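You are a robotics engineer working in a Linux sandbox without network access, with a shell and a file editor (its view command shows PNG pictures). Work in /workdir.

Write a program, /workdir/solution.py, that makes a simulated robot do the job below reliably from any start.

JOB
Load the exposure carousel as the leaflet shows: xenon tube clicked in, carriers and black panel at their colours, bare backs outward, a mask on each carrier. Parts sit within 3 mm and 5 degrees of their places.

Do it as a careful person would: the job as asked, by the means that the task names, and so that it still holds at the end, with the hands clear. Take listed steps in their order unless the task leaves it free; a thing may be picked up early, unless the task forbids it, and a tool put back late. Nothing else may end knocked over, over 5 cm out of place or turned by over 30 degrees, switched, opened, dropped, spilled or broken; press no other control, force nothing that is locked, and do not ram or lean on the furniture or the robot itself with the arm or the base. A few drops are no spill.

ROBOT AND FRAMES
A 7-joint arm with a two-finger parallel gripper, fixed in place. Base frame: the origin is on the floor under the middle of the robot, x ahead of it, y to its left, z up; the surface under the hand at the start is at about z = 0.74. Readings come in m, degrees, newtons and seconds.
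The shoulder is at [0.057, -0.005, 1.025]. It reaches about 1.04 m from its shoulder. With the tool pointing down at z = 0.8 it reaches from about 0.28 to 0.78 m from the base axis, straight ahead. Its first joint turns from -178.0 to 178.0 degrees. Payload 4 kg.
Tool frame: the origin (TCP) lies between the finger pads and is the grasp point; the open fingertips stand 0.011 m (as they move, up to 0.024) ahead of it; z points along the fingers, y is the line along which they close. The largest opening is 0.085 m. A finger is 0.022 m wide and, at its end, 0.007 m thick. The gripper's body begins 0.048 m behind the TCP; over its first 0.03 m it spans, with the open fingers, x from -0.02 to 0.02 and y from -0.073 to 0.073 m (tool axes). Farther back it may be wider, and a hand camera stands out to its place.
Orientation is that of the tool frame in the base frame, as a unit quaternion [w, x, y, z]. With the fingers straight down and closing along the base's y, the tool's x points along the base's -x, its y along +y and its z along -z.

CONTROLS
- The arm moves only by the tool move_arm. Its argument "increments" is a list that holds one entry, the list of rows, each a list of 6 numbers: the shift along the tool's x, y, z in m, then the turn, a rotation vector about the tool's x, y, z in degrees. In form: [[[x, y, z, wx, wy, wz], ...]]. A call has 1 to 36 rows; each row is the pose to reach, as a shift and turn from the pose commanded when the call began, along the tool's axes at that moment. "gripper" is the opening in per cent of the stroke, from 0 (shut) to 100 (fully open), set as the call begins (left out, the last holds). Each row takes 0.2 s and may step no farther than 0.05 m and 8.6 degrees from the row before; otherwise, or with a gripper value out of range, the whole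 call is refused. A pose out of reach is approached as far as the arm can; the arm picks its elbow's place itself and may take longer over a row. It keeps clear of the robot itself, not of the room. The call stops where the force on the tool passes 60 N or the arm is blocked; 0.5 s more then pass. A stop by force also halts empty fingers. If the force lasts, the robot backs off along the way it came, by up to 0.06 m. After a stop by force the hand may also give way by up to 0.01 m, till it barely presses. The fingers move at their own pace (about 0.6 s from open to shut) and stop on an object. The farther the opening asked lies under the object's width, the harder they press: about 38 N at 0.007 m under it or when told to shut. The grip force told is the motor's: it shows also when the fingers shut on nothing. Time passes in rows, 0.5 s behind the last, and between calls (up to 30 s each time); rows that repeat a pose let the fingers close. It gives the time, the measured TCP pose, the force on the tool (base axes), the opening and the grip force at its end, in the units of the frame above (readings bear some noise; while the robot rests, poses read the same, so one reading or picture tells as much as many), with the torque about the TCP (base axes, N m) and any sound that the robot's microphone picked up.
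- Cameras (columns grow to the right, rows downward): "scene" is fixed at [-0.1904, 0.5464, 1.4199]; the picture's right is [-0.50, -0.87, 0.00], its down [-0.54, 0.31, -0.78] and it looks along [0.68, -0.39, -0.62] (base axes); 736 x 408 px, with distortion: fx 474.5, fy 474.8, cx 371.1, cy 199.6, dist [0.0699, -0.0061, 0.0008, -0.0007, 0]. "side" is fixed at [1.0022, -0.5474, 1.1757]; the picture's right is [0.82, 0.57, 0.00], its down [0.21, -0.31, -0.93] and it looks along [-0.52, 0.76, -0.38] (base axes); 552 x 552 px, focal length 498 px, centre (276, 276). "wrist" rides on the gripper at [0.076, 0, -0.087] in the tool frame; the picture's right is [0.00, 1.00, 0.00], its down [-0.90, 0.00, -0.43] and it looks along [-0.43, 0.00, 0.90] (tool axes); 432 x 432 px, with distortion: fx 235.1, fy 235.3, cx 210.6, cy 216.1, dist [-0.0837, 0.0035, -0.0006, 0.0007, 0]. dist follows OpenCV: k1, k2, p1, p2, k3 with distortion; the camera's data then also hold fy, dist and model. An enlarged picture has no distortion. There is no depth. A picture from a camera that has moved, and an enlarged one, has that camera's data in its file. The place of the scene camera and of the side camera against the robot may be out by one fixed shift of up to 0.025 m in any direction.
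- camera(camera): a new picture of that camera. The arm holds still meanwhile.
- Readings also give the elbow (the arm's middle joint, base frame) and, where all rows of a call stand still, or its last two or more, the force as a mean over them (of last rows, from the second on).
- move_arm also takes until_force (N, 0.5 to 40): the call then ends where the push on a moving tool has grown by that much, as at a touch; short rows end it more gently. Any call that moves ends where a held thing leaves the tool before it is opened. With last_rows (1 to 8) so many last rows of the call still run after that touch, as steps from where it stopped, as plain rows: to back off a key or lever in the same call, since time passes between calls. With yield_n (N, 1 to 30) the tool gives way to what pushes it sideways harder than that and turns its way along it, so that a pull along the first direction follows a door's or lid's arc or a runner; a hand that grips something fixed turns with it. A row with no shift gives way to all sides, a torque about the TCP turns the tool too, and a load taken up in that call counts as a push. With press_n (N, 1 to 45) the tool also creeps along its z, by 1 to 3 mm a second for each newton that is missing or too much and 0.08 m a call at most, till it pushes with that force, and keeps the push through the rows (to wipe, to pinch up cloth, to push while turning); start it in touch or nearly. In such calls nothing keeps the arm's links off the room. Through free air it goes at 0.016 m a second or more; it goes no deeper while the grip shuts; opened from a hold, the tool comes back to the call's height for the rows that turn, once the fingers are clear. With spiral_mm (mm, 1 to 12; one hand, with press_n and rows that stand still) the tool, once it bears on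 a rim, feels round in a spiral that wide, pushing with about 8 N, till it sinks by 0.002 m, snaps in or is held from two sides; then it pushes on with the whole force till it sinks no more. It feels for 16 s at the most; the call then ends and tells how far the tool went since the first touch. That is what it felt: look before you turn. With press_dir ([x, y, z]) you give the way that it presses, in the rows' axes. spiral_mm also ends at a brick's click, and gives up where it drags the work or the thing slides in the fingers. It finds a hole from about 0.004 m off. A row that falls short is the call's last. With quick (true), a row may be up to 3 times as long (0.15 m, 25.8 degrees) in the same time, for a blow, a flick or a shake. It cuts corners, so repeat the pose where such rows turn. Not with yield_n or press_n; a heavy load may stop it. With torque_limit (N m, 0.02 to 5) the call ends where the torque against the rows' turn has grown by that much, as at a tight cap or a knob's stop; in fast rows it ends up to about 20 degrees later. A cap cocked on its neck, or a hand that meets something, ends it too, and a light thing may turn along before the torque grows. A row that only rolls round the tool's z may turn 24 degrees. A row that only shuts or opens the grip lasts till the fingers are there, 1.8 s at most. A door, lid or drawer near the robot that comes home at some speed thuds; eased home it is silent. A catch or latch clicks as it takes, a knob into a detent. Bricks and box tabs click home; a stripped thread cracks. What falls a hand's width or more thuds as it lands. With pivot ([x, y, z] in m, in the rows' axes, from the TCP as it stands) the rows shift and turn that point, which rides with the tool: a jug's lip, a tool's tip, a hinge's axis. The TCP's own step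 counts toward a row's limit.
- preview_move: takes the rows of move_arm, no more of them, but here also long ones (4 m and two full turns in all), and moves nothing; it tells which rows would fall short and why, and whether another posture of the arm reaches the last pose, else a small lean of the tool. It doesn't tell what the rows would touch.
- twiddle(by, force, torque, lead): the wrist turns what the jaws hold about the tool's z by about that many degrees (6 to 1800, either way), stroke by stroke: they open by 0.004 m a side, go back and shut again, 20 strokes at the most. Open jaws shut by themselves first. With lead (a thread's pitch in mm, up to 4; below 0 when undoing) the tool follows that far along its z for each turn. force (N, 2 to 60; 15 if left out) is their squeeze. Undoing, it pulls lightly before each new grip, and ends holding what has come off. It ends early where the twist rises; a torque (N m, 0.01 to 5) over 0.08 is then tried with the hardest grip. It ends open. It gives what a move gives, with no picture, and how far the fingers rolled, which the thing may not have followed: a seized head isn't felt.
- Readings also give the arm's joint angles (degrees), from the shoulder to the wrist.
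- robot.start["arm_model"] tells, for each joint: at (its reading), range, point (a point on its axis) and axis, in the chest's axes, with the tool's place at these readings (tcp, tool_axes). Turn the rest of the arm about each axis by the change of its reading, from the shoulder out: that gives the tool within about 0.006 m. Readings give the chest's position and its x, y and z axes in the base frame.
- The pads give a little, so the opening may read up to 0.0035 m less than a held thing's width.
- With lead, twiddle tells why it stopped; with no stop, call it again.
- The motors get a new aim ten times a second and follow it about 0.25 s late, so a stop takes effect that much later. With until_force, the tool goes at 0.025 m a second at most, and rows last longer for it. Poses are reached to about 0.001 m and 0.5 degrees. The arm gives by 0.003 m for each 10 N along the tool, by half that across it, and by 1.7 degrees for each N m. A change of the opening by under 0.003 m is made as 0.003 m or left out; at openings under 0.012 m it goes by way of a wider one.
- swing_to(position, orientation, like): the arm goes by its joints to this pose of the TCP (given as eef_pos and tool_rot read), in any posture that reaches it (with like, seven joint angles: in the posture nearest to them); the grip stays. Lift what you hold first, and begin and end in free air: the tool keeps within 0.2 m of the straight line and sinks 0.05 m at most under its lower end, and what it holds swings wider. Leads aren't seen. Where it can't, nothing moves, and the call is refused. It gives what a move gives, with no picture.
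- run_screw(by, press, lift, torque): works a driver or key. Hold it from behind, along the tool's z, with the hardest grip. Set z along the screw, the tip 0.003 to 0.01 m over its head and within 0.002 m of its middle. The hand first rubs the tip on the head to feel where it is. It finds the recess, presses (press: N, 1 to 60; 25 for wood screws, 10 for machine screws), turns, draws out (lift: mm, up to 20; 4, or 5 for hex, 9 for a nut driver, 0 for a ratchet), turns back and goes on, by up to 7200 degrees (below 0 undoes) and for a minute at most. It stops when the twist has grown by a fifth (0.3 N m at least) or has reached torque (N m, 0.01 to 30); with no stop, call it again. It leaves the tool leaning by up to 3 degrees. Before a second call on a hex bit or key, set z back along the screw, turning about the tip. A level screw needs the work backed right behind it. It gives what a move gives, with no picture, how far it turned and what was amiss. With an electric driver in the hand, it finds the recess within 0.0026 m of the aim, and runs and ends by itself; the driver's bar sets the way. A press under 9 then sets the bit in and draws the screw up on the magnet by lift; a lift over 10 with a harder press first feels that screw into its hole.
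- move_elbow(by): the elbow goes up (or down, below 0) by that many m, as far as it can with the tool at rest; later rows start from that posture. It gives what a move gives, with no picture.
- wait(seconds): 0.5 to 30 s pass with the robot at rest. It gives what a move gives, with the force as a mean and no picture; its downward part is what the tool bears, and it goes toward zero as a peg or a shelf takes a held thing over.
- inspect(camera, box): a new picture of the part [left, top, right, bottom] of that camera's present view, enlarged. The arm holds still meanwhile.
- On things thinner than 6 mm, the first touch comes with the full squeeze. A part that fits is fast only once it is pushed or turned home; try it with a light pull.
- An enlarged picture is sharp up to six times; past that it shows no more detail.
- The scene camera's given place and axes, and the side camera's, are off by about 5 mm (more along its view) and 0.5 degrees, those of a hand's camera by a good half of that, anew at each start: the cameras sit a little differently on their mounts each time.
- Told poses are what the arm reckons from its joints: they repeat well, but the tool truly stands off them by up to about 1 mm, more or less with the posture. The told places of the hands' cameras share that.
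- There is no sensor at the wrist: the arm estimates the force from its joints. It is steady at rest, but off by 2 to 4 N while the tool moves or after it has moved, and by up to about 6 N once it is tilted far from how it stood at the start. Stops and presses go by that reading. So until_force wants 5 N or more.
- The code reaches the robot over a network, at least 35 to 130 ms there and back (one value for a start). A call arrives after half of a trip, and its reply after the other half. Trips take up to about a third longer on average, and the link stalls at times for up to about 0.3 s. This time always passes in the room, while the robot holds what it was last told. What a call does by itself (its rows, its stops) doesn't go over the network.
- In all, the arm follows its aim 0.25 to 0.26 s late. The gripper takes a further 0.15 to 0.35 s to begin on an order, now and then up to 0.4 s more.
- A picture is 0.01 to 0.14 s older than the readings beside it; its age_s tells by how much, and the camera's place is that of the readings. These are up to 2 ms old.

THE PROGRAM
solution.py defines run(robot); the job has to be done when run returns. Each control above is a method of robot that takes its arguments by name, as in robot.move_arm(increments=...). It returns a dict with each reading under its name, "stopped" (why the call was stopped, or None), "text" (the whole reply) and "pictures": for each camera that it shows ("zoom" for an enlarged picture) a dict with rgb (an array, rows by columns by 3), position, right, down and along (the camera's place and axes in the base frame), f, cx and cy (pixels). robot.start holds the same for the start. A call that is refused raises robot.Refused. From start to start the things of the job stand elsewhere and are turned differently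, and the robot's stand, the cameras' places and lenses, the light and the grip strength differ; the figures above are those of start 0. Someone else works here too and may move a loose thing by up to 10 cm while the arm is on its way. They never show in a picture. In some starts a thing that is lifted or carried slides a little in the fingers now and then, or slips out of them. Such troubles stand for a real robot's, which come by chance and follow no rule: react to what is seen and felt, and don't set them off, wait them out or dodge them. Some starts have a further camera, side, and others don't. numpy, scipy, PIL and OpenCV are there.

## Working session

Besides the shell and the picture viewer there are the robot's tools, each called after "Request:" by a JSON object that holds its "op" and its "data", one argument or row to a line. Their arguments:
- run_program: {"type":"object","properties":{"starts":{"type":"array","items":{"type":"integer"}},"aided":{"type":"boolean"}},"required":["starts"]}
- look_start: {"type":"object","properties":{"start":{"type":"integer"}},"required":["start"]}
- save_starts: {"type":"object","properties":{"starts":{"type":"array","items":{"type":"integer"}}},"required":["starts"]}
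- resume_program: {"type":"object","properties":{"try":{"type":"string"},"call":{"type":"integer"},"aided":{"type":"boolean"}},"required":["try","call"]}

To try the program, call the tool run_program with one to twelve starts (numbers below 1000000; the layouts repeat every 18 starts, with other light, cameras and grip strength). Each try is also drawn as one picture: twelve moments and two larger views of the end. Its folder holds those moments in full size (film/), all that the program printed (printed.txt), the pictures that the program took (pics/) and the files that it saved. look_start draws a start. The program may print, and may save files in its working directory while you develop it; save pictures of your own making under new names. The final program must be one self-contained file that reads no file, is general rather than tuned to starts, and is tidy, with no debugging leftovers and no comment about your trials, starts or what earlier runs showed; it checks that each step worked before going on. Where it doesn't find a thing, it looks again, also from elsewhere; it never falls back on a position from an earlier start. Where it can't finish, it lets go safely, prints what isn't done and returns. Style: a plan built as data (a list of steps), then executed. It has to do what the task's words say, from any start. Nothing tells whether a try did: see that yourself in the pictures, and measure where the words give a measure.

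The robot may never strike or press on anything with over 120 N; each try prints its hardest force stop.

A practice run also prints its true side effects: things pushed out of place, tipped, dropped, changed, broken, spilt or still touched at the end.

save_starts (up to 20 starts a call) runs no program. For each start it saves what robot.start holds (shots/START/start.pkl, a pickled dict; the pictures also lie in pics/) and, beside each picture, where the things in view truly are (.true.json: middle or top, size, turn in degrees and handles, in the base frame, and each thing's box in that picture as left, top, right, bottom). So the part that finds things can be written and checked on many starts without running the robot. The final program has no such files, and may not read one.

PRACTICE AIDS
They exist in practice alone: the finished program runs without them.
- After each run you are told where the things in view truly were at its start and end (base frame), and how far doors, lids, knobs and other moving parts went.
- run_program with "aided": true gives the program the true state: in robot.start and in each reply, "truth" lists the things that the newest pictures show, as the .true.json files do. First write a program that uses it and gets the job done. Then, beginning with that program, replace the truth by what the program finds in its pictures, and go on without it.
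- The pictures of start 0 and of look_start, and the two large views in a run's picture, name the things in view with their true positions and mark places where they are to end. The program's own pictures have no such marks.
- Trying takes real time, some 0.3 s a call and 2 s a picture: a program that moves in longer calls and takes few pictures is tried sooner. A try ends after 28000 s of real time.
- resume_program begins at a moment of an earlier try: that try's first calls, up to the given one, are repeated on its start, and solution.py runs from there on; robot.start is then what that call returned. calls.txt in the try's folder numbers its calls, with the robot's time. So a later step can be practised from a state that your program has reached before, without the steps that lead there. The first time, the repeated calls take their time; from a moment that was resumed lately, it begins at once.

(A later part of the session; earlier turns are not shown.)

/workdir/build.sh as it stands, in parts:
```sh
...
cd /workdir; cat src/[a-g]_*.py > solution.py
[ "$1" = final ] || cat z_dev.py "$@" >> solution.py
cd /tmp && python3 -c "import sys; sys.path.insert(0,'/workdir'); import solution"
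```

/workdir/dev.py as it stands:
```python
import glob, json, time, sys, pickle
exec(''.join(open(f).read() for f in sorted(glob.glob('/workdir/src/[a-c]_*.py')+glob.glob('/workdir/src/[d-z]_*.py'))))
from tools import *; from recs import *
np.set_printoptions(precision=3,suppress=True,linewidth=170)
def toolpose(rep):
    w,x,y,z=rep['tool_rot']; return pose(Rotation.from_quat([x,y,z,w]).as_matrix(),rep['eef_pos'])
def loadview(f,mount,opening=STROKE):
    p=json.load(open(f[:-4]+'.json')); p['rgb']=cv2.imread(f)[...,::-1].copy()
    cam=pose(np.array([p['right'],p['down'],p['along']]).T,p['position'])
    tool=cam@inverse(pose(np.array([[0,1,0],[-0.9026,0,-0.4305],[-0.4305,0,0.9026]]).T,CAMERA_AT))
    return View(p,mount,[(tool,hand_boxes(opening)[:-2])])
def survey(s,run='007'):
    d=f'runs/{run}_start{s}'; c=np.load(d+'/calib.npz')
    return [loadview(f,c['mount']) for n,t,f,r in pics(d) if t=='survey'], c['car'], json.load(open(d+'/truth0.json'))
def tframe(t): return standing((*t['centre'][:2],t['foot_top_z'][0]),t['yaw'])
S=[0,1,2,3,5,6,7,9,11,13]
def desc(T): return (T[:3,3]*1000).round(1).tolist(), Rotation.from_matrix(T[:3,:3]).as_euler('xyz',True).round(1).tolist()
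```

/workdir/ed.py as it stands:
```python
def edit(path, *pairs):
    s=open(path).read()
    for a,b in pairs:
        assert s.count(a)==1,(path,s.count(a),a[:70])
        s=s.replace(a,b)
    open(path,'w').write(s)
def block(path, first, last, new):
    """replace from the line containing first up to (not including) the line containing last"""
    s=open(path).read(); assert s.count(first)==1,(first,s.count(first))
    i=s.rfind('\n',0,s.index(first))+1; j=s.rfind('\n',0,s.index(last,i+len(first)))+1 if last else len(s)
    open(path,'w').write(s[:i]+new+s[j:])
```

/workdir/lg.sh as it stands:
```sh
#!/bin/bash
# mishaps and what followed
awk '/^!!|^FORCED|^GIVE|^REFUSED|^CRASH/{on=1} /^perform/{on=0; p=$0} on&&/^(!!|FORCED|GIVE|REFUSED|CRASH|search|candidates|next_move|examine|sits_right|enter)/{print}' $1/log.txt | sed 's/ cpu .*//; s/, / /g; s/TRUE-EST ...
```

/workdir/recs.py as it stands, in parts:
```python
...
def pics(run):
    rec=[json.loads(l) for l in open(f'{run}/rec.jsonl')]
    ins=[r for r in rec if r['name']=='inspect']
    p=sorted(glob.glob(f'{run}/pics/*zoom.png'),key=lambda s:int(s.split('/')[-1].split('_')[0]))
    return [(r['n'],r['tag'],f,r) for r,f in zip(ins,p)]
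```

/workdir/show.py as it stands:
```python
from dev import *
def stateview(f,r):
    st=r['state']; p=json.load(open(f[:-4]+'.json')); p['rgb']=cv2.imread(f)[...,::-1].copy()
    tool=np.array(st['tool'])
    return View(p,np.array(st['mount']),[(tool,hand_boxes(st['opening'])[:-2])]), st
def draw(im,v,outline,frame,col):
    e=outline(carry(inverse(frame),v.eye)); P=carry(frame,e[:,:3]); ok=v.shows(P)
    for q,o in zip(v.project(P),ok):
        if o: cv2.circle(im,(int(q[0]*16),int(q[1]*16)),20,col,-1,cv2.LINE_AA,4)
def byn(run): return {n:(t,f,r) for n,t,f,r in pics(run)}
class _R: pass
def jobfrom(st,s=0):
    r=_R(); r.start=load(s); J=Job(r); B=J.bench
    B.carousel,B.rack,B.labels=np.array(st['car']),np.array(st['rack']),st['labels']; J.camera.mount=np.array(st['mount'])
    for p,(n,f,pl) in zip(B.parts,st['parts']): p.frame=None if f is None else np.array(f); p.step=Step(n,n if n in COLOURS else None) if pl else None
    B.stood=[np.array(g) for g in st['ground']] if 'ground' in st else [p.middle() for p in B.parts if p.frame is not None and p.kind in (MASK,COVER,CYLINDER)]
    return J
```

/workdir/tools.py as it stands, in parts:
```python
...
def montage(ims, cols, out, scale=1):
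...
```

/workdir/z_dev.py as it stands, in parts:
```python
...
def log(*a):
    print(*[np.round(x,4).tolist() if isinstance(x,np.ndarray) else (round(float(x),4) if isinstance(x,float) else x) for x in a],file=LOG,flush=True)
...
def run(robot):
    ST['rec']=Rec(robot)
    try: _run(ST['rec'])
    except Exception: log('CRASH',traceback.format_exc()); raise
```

Request:
{"op": "run_program", "data": {
  "starts": [0,2,3,5,8,10,12,14],
  "aided": true
}}

```text
start 0: the program ran to its end; ended at 1481 s after 1090 calls; force stops 0; side effects: none; picture: runs/013_start0/film.png
truly, at the start (base frame, m): red specimen carrier middle [0.35, 0.389, 0.81], turned -64.0 degrees; cover mask middle [0.665, 0.032, 0.759], turned 93.0 degrees; yellow specimen carrier middle [0.249, 0.413, 0.81], turned -64.0 degrees; cover mask middle [0.628, -0.066, 0.759], turned -52.0 degrees; green specimen carrier middle [0.291, 0.508, 0.81], turned -64.0 degrees; cover mask middle [0.723, -0.11, 0.759], turned -71.0 degrees; blue specimen carrier middle [0.278, 0.354, 0.81], turned -64.0 degrees; cover mask middle [0.517, 0.067, 0.759], turned 69.0 degrees; purple specimen carrier middle [0.379, 0.33, 0.81], turned -64.0 degrees; cover mask middle [0.711, -0.033, 0.759], turned 40.0 degrees; orange specimen carrier middle [0.321, 0.448, 0.81], turned -64.0 degrees; cover mask middle [0.809, -0.077, 0.759], turned -87.0 degrees; black panel middle [0.22, 0.472, 0.81], turned -64.0 degrees; filter cylinder middle [0.813, 0.173, 0.802], turned -89.0 degrees; filter cover middle [0.799, 0.047, 0.75], turned 139.0 degrees; xenon tube middle [0.308, 0.295, 0.806], turned -64.0 degrees
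truly, at the end (base frame, m): red specimen carrier middle [0.529, 0.176, 0.81], turned 135.0 degrees; cover mask middle [0.543, 0.294, 0.785], turned 33.0 degrees; yellow specimen carrier middle [0.592, 0.154, 0.81], turned -174.0 degrees; cover mask middle [0.592, 0.154, 0.785], turned 6.0 degrees; green specimen carrier middle [0.647, 0.189, 0.81], turned -122.0 degrees; cover mask middle [0.647, 0.19, 0.785], turned -122.0 degrees; blue specimen carrier middle [0.655, 0.254, 0.81], turned -71.0 degrees; cover mask middle [0.656, 0.255, 0.785], turned -70.0 degrees; purple specimen carrier middle [0.608, 0.302, 0.81], turned -20.0 degrees; cover mask middle [0.53, 0.176, 0.785], turned 135.0 degrees; orange specimen carrier middle [0.543, 0.294, 0.81], turned 32.0 degrees; cover mask middle [0.607, 0.301, 0.785], turned 160.0 degrees; black panel middle [0.508, 0.239, 0.81], turned 84.0 degrees; filter cylinder middle [0.583, 0.229, 0.812], turned -118.0 degrees; filter cover middle [0.582, 0.229, 0.877], turned 171.0 degrees; xenon tube middle [0.583, 0.23, 0.806], turned 31.0 degrees
The tube: it slipped out of the fingers; looking again.
The cylinder: it slipped out of the fingers; looking again.
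The cover: it slipped out of the fingers; looking again.
The blue: it slipped out of the fingers; looking again.
The yellow: it slipped out of the fingers; looking again.
The purple: it slipped out of the fingers; looking again.
The orange: it slipped out of the fingers; looking again.
The black: it slipped out of the fingers; looking again.
The mask: it slipped out of the fingers; looking again.
The carousel is loaded.

start 2: the program ran to its end; ended at 1172 s after 892 calls; force stops 0; side effects: none; picture: runs/013_start2/film.png
truly, at the start (base frame, m): red specimen carrier middle [0.351, 0.624, 0.81], turned -49.0 degrees; cover mask middle [0.498, 0.169, 0.759], turned -44.0 degrees; yellow specimen carrier middle [0.247, 0.622, 0.81], turned -49.0 degrees; cover mask middle [0.597, 0.117, 0.759], turned -141.0 degrees; green specimen carrier middle [0.265, 0.724, 0.81], turned -49.0 degrees; cover mask middle [0.661, 0.046, 0.759], turned -136.0 degrees; blue specimen carrier middle [0.29, 0.572, 0.81], turned -49.0 degrees; cover mask middle [0.369, 0.265, 0.759], turned 169.0 degrees; purple specimen carrier middle [0.394, 0.574, 0.81], turned -49.0 degrees; cover mask middle [0.431, 0.204, 0.759], turned -126.0 degrees; orange specimen carrier middle [0.308, 0.674, 0.81], turned -49.0 degrees; cover mask middle [0.761, 0.18, 0.759], turned -43.0 degrees; black panel middle [0.204, 0.672, 0.81], turned -49.0 degrees; filter cylinder middle [0.645, 0.28, 0.802], turned 1.0 degrees; filter cover middle [0.798, 0.262, 0.75], turned 108.0 degrees; xenon tube middle [0.333, 0.522, 0.806], turned -49.0 degrees
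truly, at the end (base frame, m): 
The cylinder: it slipped out of the fingers; looking again.
The cover: it slipped out of the fingers; looking again.
The green: it slipped out of the fingers; looking again.
The blue: it slipped out of the fingers; looking again.
The black: it slipped out of the fingers; looking again.
The mask: it slipped out of the fingers; looking again.
The carousel is loaded.

start 3: the program ran to its end; ended at 1683 s after 1236 calls; force stops 0; side effects: none; picture: runs/013_start3/film.png
truly, at the start (base frame, m): red specimen carrier middle [0.333, 0.411, 0.81], turned -21.0 degrees; cover mask middle [0.597, 0.047, 0.759], turned 140.0 degrees; yellow specimen carrier middle [0.243, 0.359, 0.81], turned -21.0 degrees; cover mask middle [0.673, -0.103, 0.759], turned -158.0 degrees; green specimen carrier middle [0.21, 0.457, 0.81], turned -21.0 degrees; cover mask middle [0.734, -0.152, 0.759], turned 173.0 degrees; blue specimen carrier middle [0.305, 0.336, 0.81], turned -21.0 degrees; cover mask middle [0.54, 0.028, 0.759], turned 90.0 degrees; purple specimen carrier middle [0.395, 0.388, 0.81], turned -21.0 degrees; cover mask middle [0.731, -0.005, 0.759], turned 8.0 degrees; orange specimen carrier middle [0.271, 0.434, 0.81], turned -21.0 degrees; cover mask middle [0.779, -0.105, 0.759], turned 126.0 degrees; black panel middle [0.181, 0.382, 0.81], turned -21.0 degrees; filter cylinder middle [0.762, 0.189, 0.802], turned -36.0 degrees; filter cover middle [0.844, -0.058, 0.75], turned -138.0 degrees; xenon tube middle [0.367, 0.313, 0.806], turned -21.0 degrees
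truly, at the end (base frame, m): red specimen carrier middle [0.53, 0.176, 0.81], turned 135.0 degrees; cover mask middle [0.655, 0.255, 0.785], turned -71.0 degrees; yellow specimen carrier middle [0.591, 0.154, 0.81], turned -174.0 degrees; cover mask middle [0.591, 0.154, 0.785], turned -173.0 degrees; green specimen carrier middle [0.648, 0.19, 0.81], turned -121.0 degrees; cover mask middle [0.531, 0.176, 0.785], turned -45.0 degrees; blue specimen carrier middle [0.655, 0.255, 0.81], turned -71.0 degrees; cover mask middle [0.648, 0.189, 0.785], turned 59.0 degrees; purple specimen carrier middle [0.609, 0.301, 0.81], turned -19.0 degrees; cover mask middle [0.543, 0.295, 0.785], turned 33.0 degrees; orange specimen carrier middle [0.543, 0.294, 0.81], turned 32.0 degrees; cover mask middle [0.609, 0.302, 0.785], turned 162.0 degrees; black panel middle [0.508, 0.238, 0.81], turned 84.0 degrees; filter cylinder middle [0.583, 0.229, 0.812], turned -123.0 degrees; filter cover middle [0.583, 0.23, 0.877], turned -23.0 degrees; xenon tube middle [0.583, 0.23, 0.806], turned -134.0 degrees
The tube: it slipped out of the fingers; looking again.
The cover: it slipped out of the fingers; looking again.
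The blue: it slipped out of the fingers; looking again.
The yellow: it slipped out of the fingers; looking again.
The yellow: it is not at its seat; looking again.
The black: it slipped out of the fingers; looking again.
The mask: it slipped out of the fingers; looking again.
The mask: it slipped out of the fingers; looking again.
The mask: it slipped out of the fingers; looking again.
The mask: it slipped out of the fingers; looking again.
The carousel is loaded.

start 5: the program crashed; ended at 1948 s after 1300 calls; force stops 0; side effects: none; picture: runs/013_start5/film.png
truly, at the start (base frame, m): red specimen carrier middle [0.354, 0.492, 0.81], turned -53.0 degrees; cover mask middle [0.5, 0.101, 0.759], turned -58.0 degrees; yellow specimen carrier middle [0.251, 0.496, 0.81], turned -53.0 degrees; cover mask middle [0.622, -0.065, 0.759], turned -99.0 degrees; green specimen carrier middle [0.274, 0.597, 0.81], turned -53.0 degrees; cover mask middle [0.72, 0.032, 0.759], turned -111.0 degrees; blue specimen carrier middle [0.291, 0.443, 0.81], turned -53.0 degrees; cover mask middle [0.591, 0.078, 0.759], turned -24.0 degrees; purple specimen carrier middle [0.394, 0.44, 0.81], turned -53.0 degrees; cover mask middle [0.766, 0.139, 0.759], turned 106.0 degrees; orange specimen carrier middle [0.314, 0.544, 0.81], turned -53.0 degrees; cover mask middle [0.686, -0.1, 0.759], turned -37.0 degrees; black panel middle [0.211, 0.548, 0.81], turned -53.0 degrees; filter cylinder middle [0.518, 0.418, 0.802], turned -167.0 degrees; filter cover middle [0.691, 0.185, 0.75], turned -3.0 degrees; xenon tube middle [0.331, 0.391, 0.806], turned -53.0 degrees
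truly, at the end (base frame, m): red specimen carrier middle [0.494, 0.211, 0.81], turned 135.0 degrees; cover mask middle [0.5, 0.101, 0.759], turned -58.0 degrees; yellow specimen carrier middle [0.556, 0.189, 0.81], turned -173.0 degrees; cover mask middle [0.622, -0.065, 0.759], turned -99.0 degrees; green specimen carrier middle [0.613, 0.225, 0.81], turned -122.0 degrees; cover mask middle [0.72, 0.032, 0.759], turned -111.0 degrees; blue specimen carrier middle [0.62, 0.29, 0.81], turned -71.0 degrees; cover mask middle [0.591, 0.078, 0.759], turned -24.0 degrees; purple specimen carrier middle [0.574, 0.336, 0.81], turned -19.0 degrees; cover mask middle [0.766, 0.139, 0.759], turned 106.0 degrees; orange specimen carrier middle [0.507, 0.33, 0.81], turned 32.0 degrees; cover mask middle [0.686, -0.1, 0.759], turned -37.0 degrees; black panel middle [0.309, 0.468, 0.754], turned 30.0 degrees; filter cylinder middle [0.549, 0.265, 0.812], turned 46.0 degrees; filter cover middle [0.548, 0.265, 0.877], turned -142.0 degrees; xenon tube middle [0.548, 0.265, 0.806], turned 152.0 degrees
s seen; looking again.
The black: something is in the way of the fingers; looking again.
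The black: it is not where it was seen; looking again.
The black: it is not where it was seen; looking again.
The black: it is not where it was seen; looking again.
The black: the fingers did not close on it; looking again.
The black: it is not where it was seen; looking again.
The black: it is not where it was seen; looking again.
The black: it is not where it was seen; looking again.
Traceback (most recent call last):
  File "solution.py", line 1993, in run
    try: _run(ST['rec'])
         ~~~~^^^^^^^^^^^
  File "solution.py", line 1915, in run
    job.execute(plan)
    ~~~~~~~~~~~^^^^^^
  File "solution.py", line 2026, in _e
    try: return _ex(self,plan)
                ~~~^^^^^^^^^^^
  File "solution.py", line 1884, in execute
    self.perform(step)
    ~~~~~~~~~~~~^^^^^^
  File "solution.py", line 1964, in g
    r=f(self,*a,**k)
  File "solution.py", line 1870, in perform
    self.make(bench.next_move(step), step)
    ~~~~~~~~~^^^^^^^^^^^^^^^^^^^^^^^^^^^^^
  File "solution.py", line 1844, in make
    self.examine(move.grip)
    ~~~~~~~~~~~~^^^^^^^^^^^
  File "solution.py", line 1964, in g
    r=f(self,*a,**k)
  File "solution.py", line 1665, in examine
    arm.travel(arm.raised(tool, TRAVEL_Z if over else 0))
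    ~~~~~~~~~~^^^^^^^^^^^^^^^^^^^^^^^^^^^^^^^^^^^^^^^^^^^
  File "solution.py", line 426, in travel
    self.rise(height)
    ~~~~~~~~~^^^^^^^^
  File "solution.py", line 400, in rise
    self.follow(self.column(self.aim, height)[1:])
    ~~~~~~~~~~~^^^^^^^^^^^^^^^^^^^^^^^^^^^^^^^^^^^
  File "solution.py", line 322, in follow
    return all(self.run_rows(poses[i:i + 20], **options) for i in range(0, len(poses), 20))
  File "solution.py", line 322, in <genexpr>
    return all(self.run_rows(poses[i:i + 20], **options) for i in range(0, len(poses), 20))
               ~~~~~~~~~~~~~^^^^^^^^^^^^^^^^^^^^^^^^^^^^
  File "solution.py", line 2007, in _run_rows
    return _rr(self,poses,**o)
  File "solution.py", line 314, in run_rows
    reply = self.robot.move_arm(increments=[rows], **options)
  File "solution.py", line 1936, in call
    if s.n>CAP[0]: raise SystemError('call cap')
                   ^^^^^^^^^^^^^^^^^^^^^^^^^^^^^
SystemError: call cap

start 8: the program ran to its end; ended at 1554 s after 1178 calls; force stops 0; side effects: none; picture: runs/013_start8/film.png
truly, at the start (base frame, m): red specimen carrier middle [0.274, 0.462, 0.81], turned -68.0 degrees; cover mask middle [0.547, 0.138, 0.759], turned 154.0 degrees; yellow specimen carrier middle [0.175, 0.493, 0.81], turned -68.0 degrees; cover mask middle [0.59, 0.027, 0.759], turned -32.0 degrees; green specimen carrier middle [0.224, 0.585, 0.81], turned -68.0 degrees; cover mask middle [0.701, 0.015, 0.759], turned -111.0 degrees; blue specimen carrier middle [0.199, 0.432, 0.81], turned -68.0 degrees; cover mask middle [0.586, 0.239, 0.759], turned 48.0 degrees; purple specimen carrier middle [0.298, 0.401, 0.81], turned -68.0 degrees; cover mask middle [0.677, 0.228, 0.759], turned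 164.0 degrees; orange specimen carrier middle [0.249, 0.523, 0.81], turned -68.0 degrees; cover mask middle [0.628, 0.084, 0.759], turned 25.0 degrees; black panel middle [0.15, 0.555, 0.81], turned -68.0 degrees; filter cylinder middle [0.736, 0.1, 0.802], turned -47.0 degrees; filter cover middle [0.469, 0.093, 0.75], turned 69.0 degrees; xenon tube middle [0.224, 0.371, 0.806], turned -68.0 degrees
truly, at the end (base frame, m): 
The green: it slipped out of the fingers; looking again.
The blue: it slipped out of the fingers; looking again.
The yellow: it slipped out of the fingers; looking again.
The yellow: something is in the way of the fingers; looking again.
The yellow: the fingers did not close on it; looking again.
The yellow: something is in the way of the fingers; looking again.
The yellow: something is in the way of the fingers; looking again.
The yellow: something is in the way of the fingers; looking again.
The yellow: something is in the way of the fingers; looking again.
The purple: it is not where it was seen; looking again.
The orange: it slipped out of the fingers; looking again.
The mask: it slipped out of the fingers; looking again.
The mask: it slipped out of the fingers; looking again.
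The carousel is loaded.

start 10: the program crashed; ended at 1928 s after 1303 calls; force stops 0; side effects: none; picture: runs/013_start10/film.png
truly, at the start (base frame, m): red specimen carrier middle [0.269, 0.479, 0.81], turned -21.0 degrees; cover mask middle [0.565, 0.036, 0.759], turned -62.0 degrees; yellow specimen carrier middle [0.179, 0.427, 0.81], turned -21.0 degrees; cover mask middle [0.641, 0.046, 0.759], turned -127.0 degrees; green specimen carrier middle [0.146, 0.526, 0.81], turned -21.0 degrees; cover mask middle [0.641, -0.08, 0.759], turned -108.0 degrees; blue specimen carrier middle [0.241, 0.404, 0.81], turned -21.0 degrees; cover mask middle [0.685, 0.139, 0.759], turned -121.0 degrees; purple specimen carrier middle [0.331, 0.455, 0.81], turned -21.0 degrees; cover mask middle [0.665, -0.012, 0.759], turned 117.0 degrees; orange specimen carrier middle [0.208, 0.502, 0.81], turned -21.0 degrees; cover mask middle [0.596, -0.039, 0.759], turned 95.0 degrees; black panel middle [0.117, 0.451, 0.81], turned -21.0 degrees; filter cylinder middle [0.647, 0.247, 0.802], turned 108.0 degrees; filter cover middle [0.757, 0.067, 0.75], turned -140.0 degrees; xenon tube middle [0.302, 0.38, 0.806], turned -21.0 degrees
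truly, at the end (base frame, m): 
ack: it is not where it was seen; looking again.
The black: the arm did not get across; looking again.
The black: it is not where it was seen; looking again.
The black: the arm did not get across; looking again.
The black: the arm did not get across; looking again.
The black: it is not where it was seen; looking again.
The black: it is not where it was seen; looking again.
The black: it slipped out of the fingers; looking again.
The black: it is not where it was seen; looking again.
The mask: it slipped out of the fingers; looking again.
The mask: it slipped out of the fingers; looking again.
The mask: it slipped out of the fingers; looking again.
Traceback (most recent call last):
  File "solution.py", line 1993, in run
    try: _run(ST['rec'])
         ~~~~^^^^^^^^^^^
  File "solution.py", line 1915, in run
    job.execute(plan)
    ~~~~~~~~~~~^^^^^^
  File "solution.py", line 2026, in _e
    try: return _ex(self,plan)
                ~~~^^^^^^^^^^^
  File "solution.py", line 1884, in execute
    self.perform(step)
    ~~~~~~~~~~~~^^^^^^
  File "solution.py", line 1964, in g
    r=f(self,*a,**k)
  File "solution.py", line 1870, in perform
    self.make(bench.next_move(step), step)
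    ~~~~~~~~~^^^^^^^^^^^^^^^^^^^^^^^^^^^^^
  File "solution.py", line 1846, in make
    self.put(move)
    ~~~~~~~~^^^^^^
  File "solution.py", line 1964, in g
    r=f(self,*a,**k)
  File "solution.py", line 1773, in put
    arm.rise(TRAVEL_Z)
    ~~~~~~~~^^^^^^^^^^
  File "solution.py", line 400, in rise
    self.follow(self.column(self.aim, height)[1:])
    ~~~~~~~~~~~^^^^^^^^^^^^^^^^^^^^^^^^^^^^^^^^^^^
  File "solution.py", line 322, in follow
    return all(self.run_rows(poses[i:i + 20], **options) for i in range(0, len(poses), 20))
  File "solution.py", line 322, in <genexpr>
    return all(self.run_rows(poses[i:i + 20], **options) for i in range(0, len(poses), 20))
               ~~~~~~~~~~~~~^^^^^^^^^^^^^^^^^^^^^^^^^^^^
  File "solution.py", line 2007, in _run_rows
    return _rr(self,poses,**o)
  File "solution.py", line 314, in run_rows
    reply = self.robot.move_arm(increments=[rows], **options)
  File "solution.py", line 1936, in call
    if s.n>CAP[0]: raise SystemError('call cap')
                   ^^^^^^^^^^^^^^^^^^^^^^^^^^^^^
SystemError: call cap

start 12: the program crashed; ended at 1894 s after 1303 calls; force stops 0; side effects: fade mask is still touched; picture: runs/013_start12/film.png
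truly, at the start (base frame, m): red specimen carrier middle [0.272, 0.401, 0.81], turned -49.0 degrees; cover mask middle [0.567, 0.073, 0.759], turned 115.0 degrees; yellow specimen carrier middle [0.168, 0.398, 0.81], turned -49.0 degrees; cover mask middle [0.701, 0.078, 0.759], turned -123.0 degrees; green specimen carrier middle [0.185, 0.5, 0.81], turned -49.0 degrees; cover mask middle [0.668, -0.048, 0.759], turned 93.0 degrees; blue specimen carrier middle [0.211, 0.348, 0.81], turned -49.0 degrees; cover mask middle [0.609, 0.158, 0.759], turned 118.0 degrees; purple specimen carrier middle [0.315, 0.351, 0.81], turned -49.0 degrees; cover mask middle [0.62, 0.03, 0.759], turned 112.0 degrees; orange specimen carrier middle [0.228, 0.45, 0.81], turned -49.0 degrees; cover mask middle [0.803, 0.114, 0.759], turned 74.0 degrees; black panel middle [0.125, 0.448, 0.81], turned -49.0 degrees; filter cylinder middle [0.536, -0.023, 0.802], turned -49.0 degrees; filter cover middle [0.459, 0.131, 0.75], turned -146.0 degrees; xenon tube middle [0.254, 0.298, 0.806], turned -49.0 degrees
truly, at the end (base frame, m): red specimen carrier middle [0.459, 0.247, 0.81], turned 135.0 degrees; cover mask middle [0.567, 0.073, 0.759], turned 115.0 degrees; yellow specimen carrier middle [0.521, 0.226, 0.81], turned -174.0 degrees; cover mask middle [0.701, 0.078, 0.759], turned -123.0 degrees; green specimen carrier middle [0.576, 0.26, 0.81], turned -122.0 degrees; cover mask middle [0.668, -0.048, 0.759], turned 93.0 degrees; blue specimen carrier middle [0.585, 0.325, 0.81], turned -69.0 degrees; cover mask middle [0.461, 0.242, 0.907], turned 135.0 degrees; purple specimen carrier middle [0.538, 0.372, 0.81], turned -20.0 degrees; cover mask middle [0.62, 0.03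, 0.759], turned 112.0 degrees; orange specimen carrier middle [0.473, 0.365, 0.81], turned 32.0 degrees; cover mask middle [0.803, 0.114, 0.759], turned 74.0 degrees; black panel middle [0.368, 0.365, 0.749], turned 24.0 degrees; filter cylinder middle [0.513, 0.302, 0.812], turned -68.0 degrees; filter cover middle [0.512, 0.302, 0.877], turned 35.0 degrees; xenon tube middle [0.513, 0.301, 0.806], turned 168.0 degrees
ooking again.
GIVE UP black to the black slot the arm did not get across
Traceback (most recent call last):
  File "solution.py", line 1993, in run
    try: _run(ST['rec'])
         ~~~~^^^^^^^^^^^
  File "solution.py", line 1915, in run
    job.execute(plan)
    ~~~~~~~~~~~^^^^^^
  File "solution.py", line 2026, in _e
    try: return _ex(self,plan)
                ~~~^^^^^^^^^^^
  File "solution.py", line 1884, in execute
    self.perform(step)
    ~~~~~~~~~~~~^^^^^^
  File "solution.py", line 1964, in g
    r=f(self,*a,**k)
  File "solution.py", line 1870, in perform
    self.make(bench.next_move(step), step)
    ~~~~~~~~~^^^^^^^^^^^^^^^^^^^^^^^^^^^^^
  File "solution.py", line 1846, in make
    self.put(move)
    ~~~~~~~~^^^^^^
  File "solution.py", line 1964, in g
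    r=f(self,*a,**k)
  File "solution.py", line 1764, in put
    if any(self.enter(goal @ shift(x / 1000, y / 1000), move) for x, y in nudges):
       ~~~^^^^^^^^^^^^^^^^^^^^^^^^^^^^^^^^^^^^^^^^^^^^^^^^^^^^^^^^^^^^^^^^^^^^^^^
  File "solution.py", line 1764, in <genexpr>
    if any(self.enter(goal @ shift(x / 1000, y / 1000), move) for x, y in nudges):
           ~~~~~~~~~~^^^^^^^^^^^^^^^^^^^^^^^^^^^^^^^^^^^^^^^^
  File "solution.py", line 1964, in g
    r=f(self,*a,**k)
  File "solution.py", line 1742, in enter
    if not (arm.line(shift(z=0.005) @ entry, 0.005, until_force=8) and arm.line(entry, 0.005, until_force=8)):
            ~~~~~~~~^^^^^^^^^^^^^^^^^^^^^^^^^^^^^^^^^^^^^^^^^^^^^^
  File "solution.py", line 326, in line
    return self.follow([goal], step, **options)
           ~~~~~~~~~~~^^^^^^^^^^^^^^^^^^^^^^^^^
  File "solution.py", line 322, in follow
    return all(self.run_rows(poses[i:i + 20], **options) for i in range(0, len(poses), 20))
  File "solution.py", line 322, in <genexpr>
    return all(self.run_rows(poses[i:i + 20], **options) for i in range(0, len(poses), 20))
               ~~~~~~~~~~~~~^^^^^^^^^^^^^^^^^^^^^^^^^^^^
  File "solution.py", line 2007, in _run_rows
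    return _rr(self,poses,**o)
  File "solution.py", line 314, in run_rows
    reply = self.robot.move_arm(increments=[rows], **options)
  File "solution.py", line 1936, in call
    if s.n>CAP[0]: raise SystemError('call cap')
                   ^^^^^^^^^^^^^^^^^^^^^^^^^^^^^
SystemError: call cap

start 14: the program crashed; ended at 1740 s after 1300 calls; force stops 2, the hardest at 60 N; side effects: carrier green is still touched; picture: runs/013_start14/film.png
truly, at the start (base frame, m): red specimen carrier middle [0.35, 0.559, 0.81], turned -66.0 degrees; cover mask middle [0.559, 0.183, 0.759], turned 123.0 degrees; yellow specimen carrier middle [0.25, 0.587, 0.81], turned -66.0 degrees; cover mask middle [0.656, 0.083, 0.759], turned 107.0 degrees; green specimen carrier middle [0.296, 0.679, 0.81], turned -66.0 degrees; cover mask middle [0.728, 0.016, 0.759], turned -161.0 degrees; blue specimen carrier middle [0.276, 0.526, 0.81], turned -66.0 degrees; cover mask middle [0.697, 0.276, 0.759], turned 36.0 degrees; purple specimen carrier middle [0.376, 0.498, 0.81], turned -66.0 degrees; cover mask middle [0.655, 0.171, 0.759], turned -40.0 degrees; orange specimen carrier middle [0.323, 0.619, 0.81], turned -66.0 degrees; cover mask middle [0.748, 0.163, 0.759], turned -114.0 degrees; black panel middle [0.223, 0.647, 0.81], turned -66.0 degrees; filter cylinder middle [0.529, 0.259, 0.802], turned -143.0 degrees; filter cover middle [0.793, 0.254, 0.75], turned 0.0 degrees; xenon tube middle [0.303, 0.466, 0.806], turned -66.0 degrees
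truly, at the end (base frame, m): red specimen carrier middle [0.491, 0.349, 0.81], turned 135.0 degrees; cover mask middle [0.559, 0.183, 0.759], turned 123.0 degrees; yellow specimen carrier middle [0.557, 0.331, 0.81], turned -174.0 degrees; cover mask middle [0.656, 0.083, 0.759], turned 107.0 degrees; green specimen carrier middle [0.22, 0.649, 0.829], turned 114.0 degrees; cover mask middle [0.728, 0.016, 0.759], turned -161.0 degrees; blue specimen carrier middle [0.62, 0.432, 0.81], turned -71.0 degrees; cover mask middle [0.697, 0.276, 0.759], turned 36.0 degrees; purple specimen carrier middle [0.571, 0.474, 0.81], turned -19.0 degrees; cover mask middle [0.655, 0.171, 0.759], turned -40.0 degrees; orange specimen carrier middle [0.571, 0.531, 0.75], turned 72.0 degrees; cover mask middle [0.748, 0.163, 0.759], turned -114.0 degrees; black panel middle [0.473, 0.415, 0.81], turned 84.0 degrees; filter cylinder middle [0.549, 0.406, 0.812], turned 152.0 degrees; filter cover middle [0.549, 0.405, 0.877], turned 152.0 degrees; xenon tube middle [0.548, 0.407, 0.806], turned 158.0 degrees
~~~~^^^^^^
  File "solution.py", line 1964, in g
    r=f(self,*a,**k)
  File "solution.py", line 1768, in put
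    raise Trouble("it does not go into its guide")
<run_path>.Trouble: it does not go into its guide

During handling of the above exception, another exception occurred:

Traceback (most recent call last):
  File "solution.py", line 1993, in run
    try: _run(ST['rec'])
         ~~~~^^^^^^^^^^^
  File "solution.py", line 1915, in run
    job.execute(plan)
    ~~~~~~~~~~~^^^^^^
  File "solution.py", line 2026, in _e
    try: return _ex(self,plan)
                ~~~^^^^^^^^^^^
  File "solution.py", line 1884, in execute
    self.perform(step)
    ~~~~~~~~~~~~^^^^^^
  File "solution.py", line 1964, in g
    r=f(self,*a,**k)
  File "solution.py", line 1870, in perform
    self.make(bench.next_move(step), step)
    ~~~~~~~~~^^^^^^^^^^^^^^^^^^^^^^^^^^^^^
  File "solution.py", line 1858, in make
    self.put_back(move.grip)
    ~~~~~~~~~~~~~^^^^^^^^^^^
  File "solution.py", line 1964, in g
    r=f(self,*a,**k)
  File "solution.py", line 1822, in put_back
    self.put(move)
    ~~~~~~~~^^^^^^
  File "solution.py", line 1964, in g
    r=f(self,*a,**k)
  File "solution.py", line 1764, in put
    if any(self.enter(goal @ shift(x / 1000, y / 1000), move) for x, y in nudges):
       ~~~^^^^^^^^^^^^^^^^^^^^^^^^^^^^^^^^^^^^^^^^^^^^^^^^^^^^^^^^^^^^^^^^^^^^^^^
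  File "solution.py", line 1764, in <genexpr>
    if any(self.enter(goal @ shift(x / 1000, y / 1000), move) for x, y in nudges):
           ~~~~~~~~~~^^^^^^^^^^^^^^^^^^^^^^^^^^^^^^^^^^^^^^^^
  File "solution.py", line 1964, in g
    r=f(self,*a,**k)
  File "solution.py", line 1745, in enter
    arm.settle(entry, self.held[:3, 3])
    ~~~~~~~~~~^^^^^^^^^^^^^^^^^^^^^^^^^
  File "solution.py", line 443, in settle
    self.run_rows([shift(*np.clip(0.8 * miss, -0.004, 0.004)) @ self.aim])
    ~~~~~~~~~~~~~^^^^^^^^^^^^^^^^^^^^^^^^^^^^^^^^^^^^^^^^^^^^^^^^^^^^^^^^^
  File "solution.py", line 2007, in _run_rows
    return _rr(self,poses,**o)
  File "solution.py", line 314, in run_rows
    reply = self.robot.move_arm(increments=[rows], **options)
  File "solution.py", line 1936, in call
    if s.n>CAP[0]: raise SystemError('call cap')
                   ^^^^^^^^^^^^^^^^^^^^^^^^^^^^^
SystemError: call cap
```

```bash
cd /workdir; python3 - <<'E'
from ed import *
edit('z_dev.py',("    except Exception: log('CRASH',traceback.format_exc()); raise","    except SystemError: log('CAP'); _print('call cap')\n    except Exception: log('CRASH',traceback.format_exc()); raise\n_print=print\ndef print(*a,**k):\n    if k or not str(a[0]).endswith('again.'): _print(*a,**k)"))
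E
cat > lg2.sh <<'E'
#!/bin/bash
# lg2.sh run from to [width]
grep -v '^     \|^  fit\|^lower' runs/$1/log.txt | awk -v a=$2 -v b=$3 '{if($2+0>0)n=$2+0} n>=a&&n<=b' | sed 's/ cpu .*//; s/, / /g; s/TRUE-EST/T/; s/it slipped out of the fingers/slip/; s/\.0\b//g; s/candidates/cand/; s/next_move/mv/' | cut -c1-${4:-160}
E
chmod +x lg2.sh; grep -n 'black>' runs/013_start5/log.txt | head -1; ./lg.sh runs/013_start5 | grep -n -m1 black; ./lg2.sh 013_start5 0 2000 | sed -n '/===== black/,$p' | head -48
```

```text
631:!! 534 black>black/put it slipped out of the fingers
50:!! 534 black>black/put slip
perform 514 ===== black to the black slot
mv 514 -> black cost 1.5+2.5 spot 0.102 side 90 tilt 15 slant 15/15 open 0.061 rel 0 final from [210.4 547.8 750]
examine 520 -> T [0.2 0.3 0.1] yaw -53/-52.7 tilt 0/0
FORCED DROP [258.5 529.4 903.6]
!! 534 black>black/put slip
cand 543 -> 4 [(0.76 [319 468 754] 89) (0.76 [319 468 754] 89) (0.76 [319 468 754] 89)]
cand 551 -> 6 [(0.76 [319 468 754] 89) (0.76 [319 468 754] 89) (0.76 [319 468 754] 89)]
search 551 -> black ([290.8 521.4 754] [90 -0 28.4]) T [-0.4 -0.6 -0] yaw 28/28.4 tilt 90/90
mv 551 -> black cost 62+3.1 spot 0.102 side 90 tilt 60 slant 30/60 open 0.061 rel 0 final from [290.8 521.4 754]
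examine 559 -> T [0.1 -0.2 0.1] yaw 28/27.9 tilt 90/90
!! 567 black>black/pick something is in the way of the fingers
cand 576 -> 4 [(0.72 [318 470 754] 89) (0.72 [319 469 754] 89) (0.72 [319 469 754] 89)]
cand 584 -> 6 [(0.73 [319 469 754] 89) (0.73 [319 469 754] 89) (0.73 [319 469 754] 89)]
search 584 -> black ([291 522.6 754] [90 0 28]) T [-0.2 0.4 -0] yaw 28/28 tilt 90/90
mv 584 -> black cost 62.3+3.1 spot 0.102 side 90 tilt 60 slant 30/60 open 0.061 rel 0 final from [291 522.6 754]
examine 591 -> T [0.3 0.2 -0.2] yaw 28/27.9 tilt 90/90
!! 599 black>black/pick something is in the way of the fingers
cand 608 -> 4 [(0.67 [318 471 754] 89) (0.67 [318 471 754] 89) (0.67 [318 472 754] 89)]
cand 616 -> 6 [(0.67 [318 472 754] 89) (0.67 [318 472 754] 89) (0.67 [318 472 754] 89)]
search 616 -> black ([289.7 525.2 754] [90 -0 28.3]) T [-0.1 -0.3 -0] yaw 28/28.3 tilt 90/90
mv 616 -> black cost 63.3+57.8 spot 0.102 side 90 tilt 112 slant 23/23 open 0.061 rel 0 ('STAGE' ([393.6 197.5 744] [90 -0 180])) from [289.7 525.2 754]
examine 623 -> T [-0.8 -0.6 0.1] yaw 28/28 tilt 90/90
!! 631 black>black/pick something is in the way of the fingers
cand 640 -> 4 [(0.64 [318 472 754] 89) (0.64 [318 472 754] 89) (0.64 [318 471 754] 89)]
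cand 648 -> 6 [(0.63 [318 472 754] 89) (0.63 [318 471 754] 89) (0.63 [318 471 754] 89)]
search 648 -> black ([290.2 524.8 754] [90 0 28.5]) T [-0.8 -0 -0] yaw 28/28.5 tilt 90/90
mv 648 -> black cost 63+3.1 spot 0.102 side 90 tilt 60 slant 30/60 open 0.052 rel 0 final from [290.2 524.8 754]
examine 655 -> T [-1.1 -0.6 -0.2] yaw 28/28 tilt 90/90
!! 661 black>black/pick something is in the way of the fingers
cand 670 -> 4 [(0.62 [268 613 817] 167) (0.6 [276 603 810] 179) (0.6 [212 575 816] 155)]
cand 678 -> 6 [(0.63 [192 559 820] 159) (0.62 [184 550 817] 152) (0.61 [228 580 811] 144)]
search 678 -> black ([174.3 567.8 877.2] [172.2 18.5 131.7]) T [125.1 -86.1 -66.9] yaw 28/131.7 tilt 90/160
mv 678 -> black cost 28.8+50.6 spot 0.06 side 0 tilt 105 slant 57/15 open 0.024 rel 0 ('STAGE' ([704.2 197.5 762.5] [105 90 0])) from [174.3 567.8 877.2]
!! 687 black>black/examine it is not where it was seen
cand 698 -> 4 [(0.58 [205 530 816] 156) (0.58 [248 586 813] 149) (0.57 [213 577 814] 153)]
cand 707 -> 6 [(0.63 [272 604 826] 176) (0.63 [314 631 787] 114) (0.62 [216 578 814] 153)]
search 707 -> black ([271.8 608.6 885.9] [178.1 -3.3 -55]) T [45.8 -131.7 -72.1] yaw 28/-55 tilt 90/176
mv 707 -> black cost 28.8+55.4 spot 0.014 side 180 tilt 120 slant 57/30 open 0.024 rel 0 ('STAGE' ([673.9 66.7 762.5] [90 -90 0])) from [271.8 608.6 885.9]
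!! 716 black>black/examine it is not where it was seen
!! 716 black>black the black did not get to its seat
perform 716 ===== orange to the orange slot
mv 716 -> orange cost 0+2.6 spot 0.102 side 90 tilt 0 slant 0/0 open 0.061 rel 0 final from [314.1 544.5 750]
examine 724 -> T [-0.4 0.6 0.2] yaw -52/-52.5 tilt 0/0
FORCED DROP [459.6 384.2 904.9]
!! 740 orange>orange/put slip
cand 749 -> 4 [(0.9 [541 416 744] 89) (0.9 [541 416 744] 89) (0.88 [541 416 743] 90)]
cand 757 -> 6 [(0.91 [541 416 744] 89) (0.91 [541 417 744] 89) (0.9 [541 416 743] 90)]
search 757 -> orange ([482.3 406.8 744] [-90 -0 -80.5]) T [-0.4 0.3 -0] yaw -80/-80.5 tilt 90/90
```

```bash
cd /workdir && cat > sp.py <<'E'
# sp.py run n1,n2,... [scale] [cols]: the last picture at or before each call, with the believed part drawn
from show import *
run='runs/'+sys.argv[1]; P=pics(run); ims=[]
for n in map(int,sys.argv[2].split(',')):
    k,t,f,r=[p for p in P if p[0]<=n][-1]; im=cv2.imread(f); cv2.putText(im,'%d %s'%(k,t.split('/')[-1]),(4,18),0,.6,(0,0,255),2); ims.append(im)
montage(ims,int(sys.argv[4]) if len(sys.argv)>4 else 4,'m1.png',float(sys.argv[3]) if len(sys.argv)>3 else 0.75)
E
cat > rw.sh <<'E'
#!/bin/bash
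# raw calls: rw.sh run from to
grep '^     ' runs/$1/log.txt | awk -v a=$2 -v b=$3 '$1>=a&&$1<=b' | sed "s/^ *//; s/, / /g; s/'//g; s/move_ //; s/until_force/uf/; s/out of reach approached as far as the arm can/OOR/; s/ *{*stops so far: [0-9]*}//" | cut -c1-${4:-170}
E
chmod +x rw.sh; python3 sp.py 013_start5 545,555,559,591; ./rw.sh 013_start5 559 568; ./rw.sh 013_start5 655 662
```

```text
560 1 {gripper: 71.8} 734.2 [0.3481 0.4132 0.8005] [1.0 0.4 -0.4] 0.0607 0.1 [23 45 -21 104 -30 31 105] 
561 1  735.0 [0.3447 0.421 0.7864] [2.5 0.4 -0.6] 0.0607 0.1 [24 47 -22 104 -30 29 106] 
562 1  735.7 [0.3443 0.4208 0.7863] [2.6 0.4 -0.3] 0.0607 0.0 [24 47 -22 104 -30 29 106] 
563 1  736.5 [0.3434 0.4201 0.7861] [3.7 1.0 -0.1] 0.0607 0.0 [24 47 -22 104 -30 28 106] 
564 1  737.2 [0.3444 0.4204 0.7874] [3.1 1.0 -1.5] 0.0607 0.1 [24 47 -22 104 -30 29 106] 
565 1  738.0 [0.3444 0.4205 0.7862] [3.2 1.9 -0.8] 0.0607 0.0 [24 47 -22 104 -30 29 106] 
566 3 {uf: 8} 739.4 [0.3425 0.4234 0.7805] [2.5 1.5 -1.0] 0.0607 0.1 [24 48 -22 104 -30 28 106] {stopped: stopped in row 3: the force on the tool changed by as much a}
567 1  740.1 [0.3447 0.4207 0.7866] [2.7 1.1 -1.0] 0.0607 0.0 [24 47 -22 104 -30 28 105] 
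568 6  742.0 [0.3447 0.4203 0.9302] [2.3 0.5 -2.7] 0.0607 0.1 [26 31 -19 98 -27 48 94] 
656 1 {gripper: 61.2} 880.2 [0.3456 0.4174 0.7986] [2.4 0.7 -0.8] 0.0522 0.1 [22 46 -25 104 -24 28 100] 
657 1  881.0 [0.343 0.4254 0.7843] [2.1 -0.1 -0.5] 0.0522 0.0 [23 48 -25 104 -24 27 100] 
658 1  881.9 [0.3443 0.4255 0.7867] [1.2 1.2 -1.3] 0.0522 0.0 [23 48 -25 104 -24 27 100] 
659 1  882.7 [0.3445 0.4247 0.7865] [1.6 1.0 -1.2] 0.0522 0.0 [23 48 -25 104 -24 27 100] 
660 3 {uf: 8} 884.1 [0.3438 0.4269 0.7821] [4.0 0.7 -1.2] 0.0522 0.1 [23 49 -25 103 -24 27 100] {stopped: stopped in row 3: the force on the tool changed by as much a}
661 1  884.8 [0.3438 0.4244 0.7868] [2.4 0.9 -2.2] 0.0522 0.0 [22 48 -26 104 -24 26 100] 
662 6  886.7 [0.3433 0.4241 0.9311] [1.7 0.6 -1.5] 0.0522 0.0 [23 32 -24 98 -23 47 90] 
```

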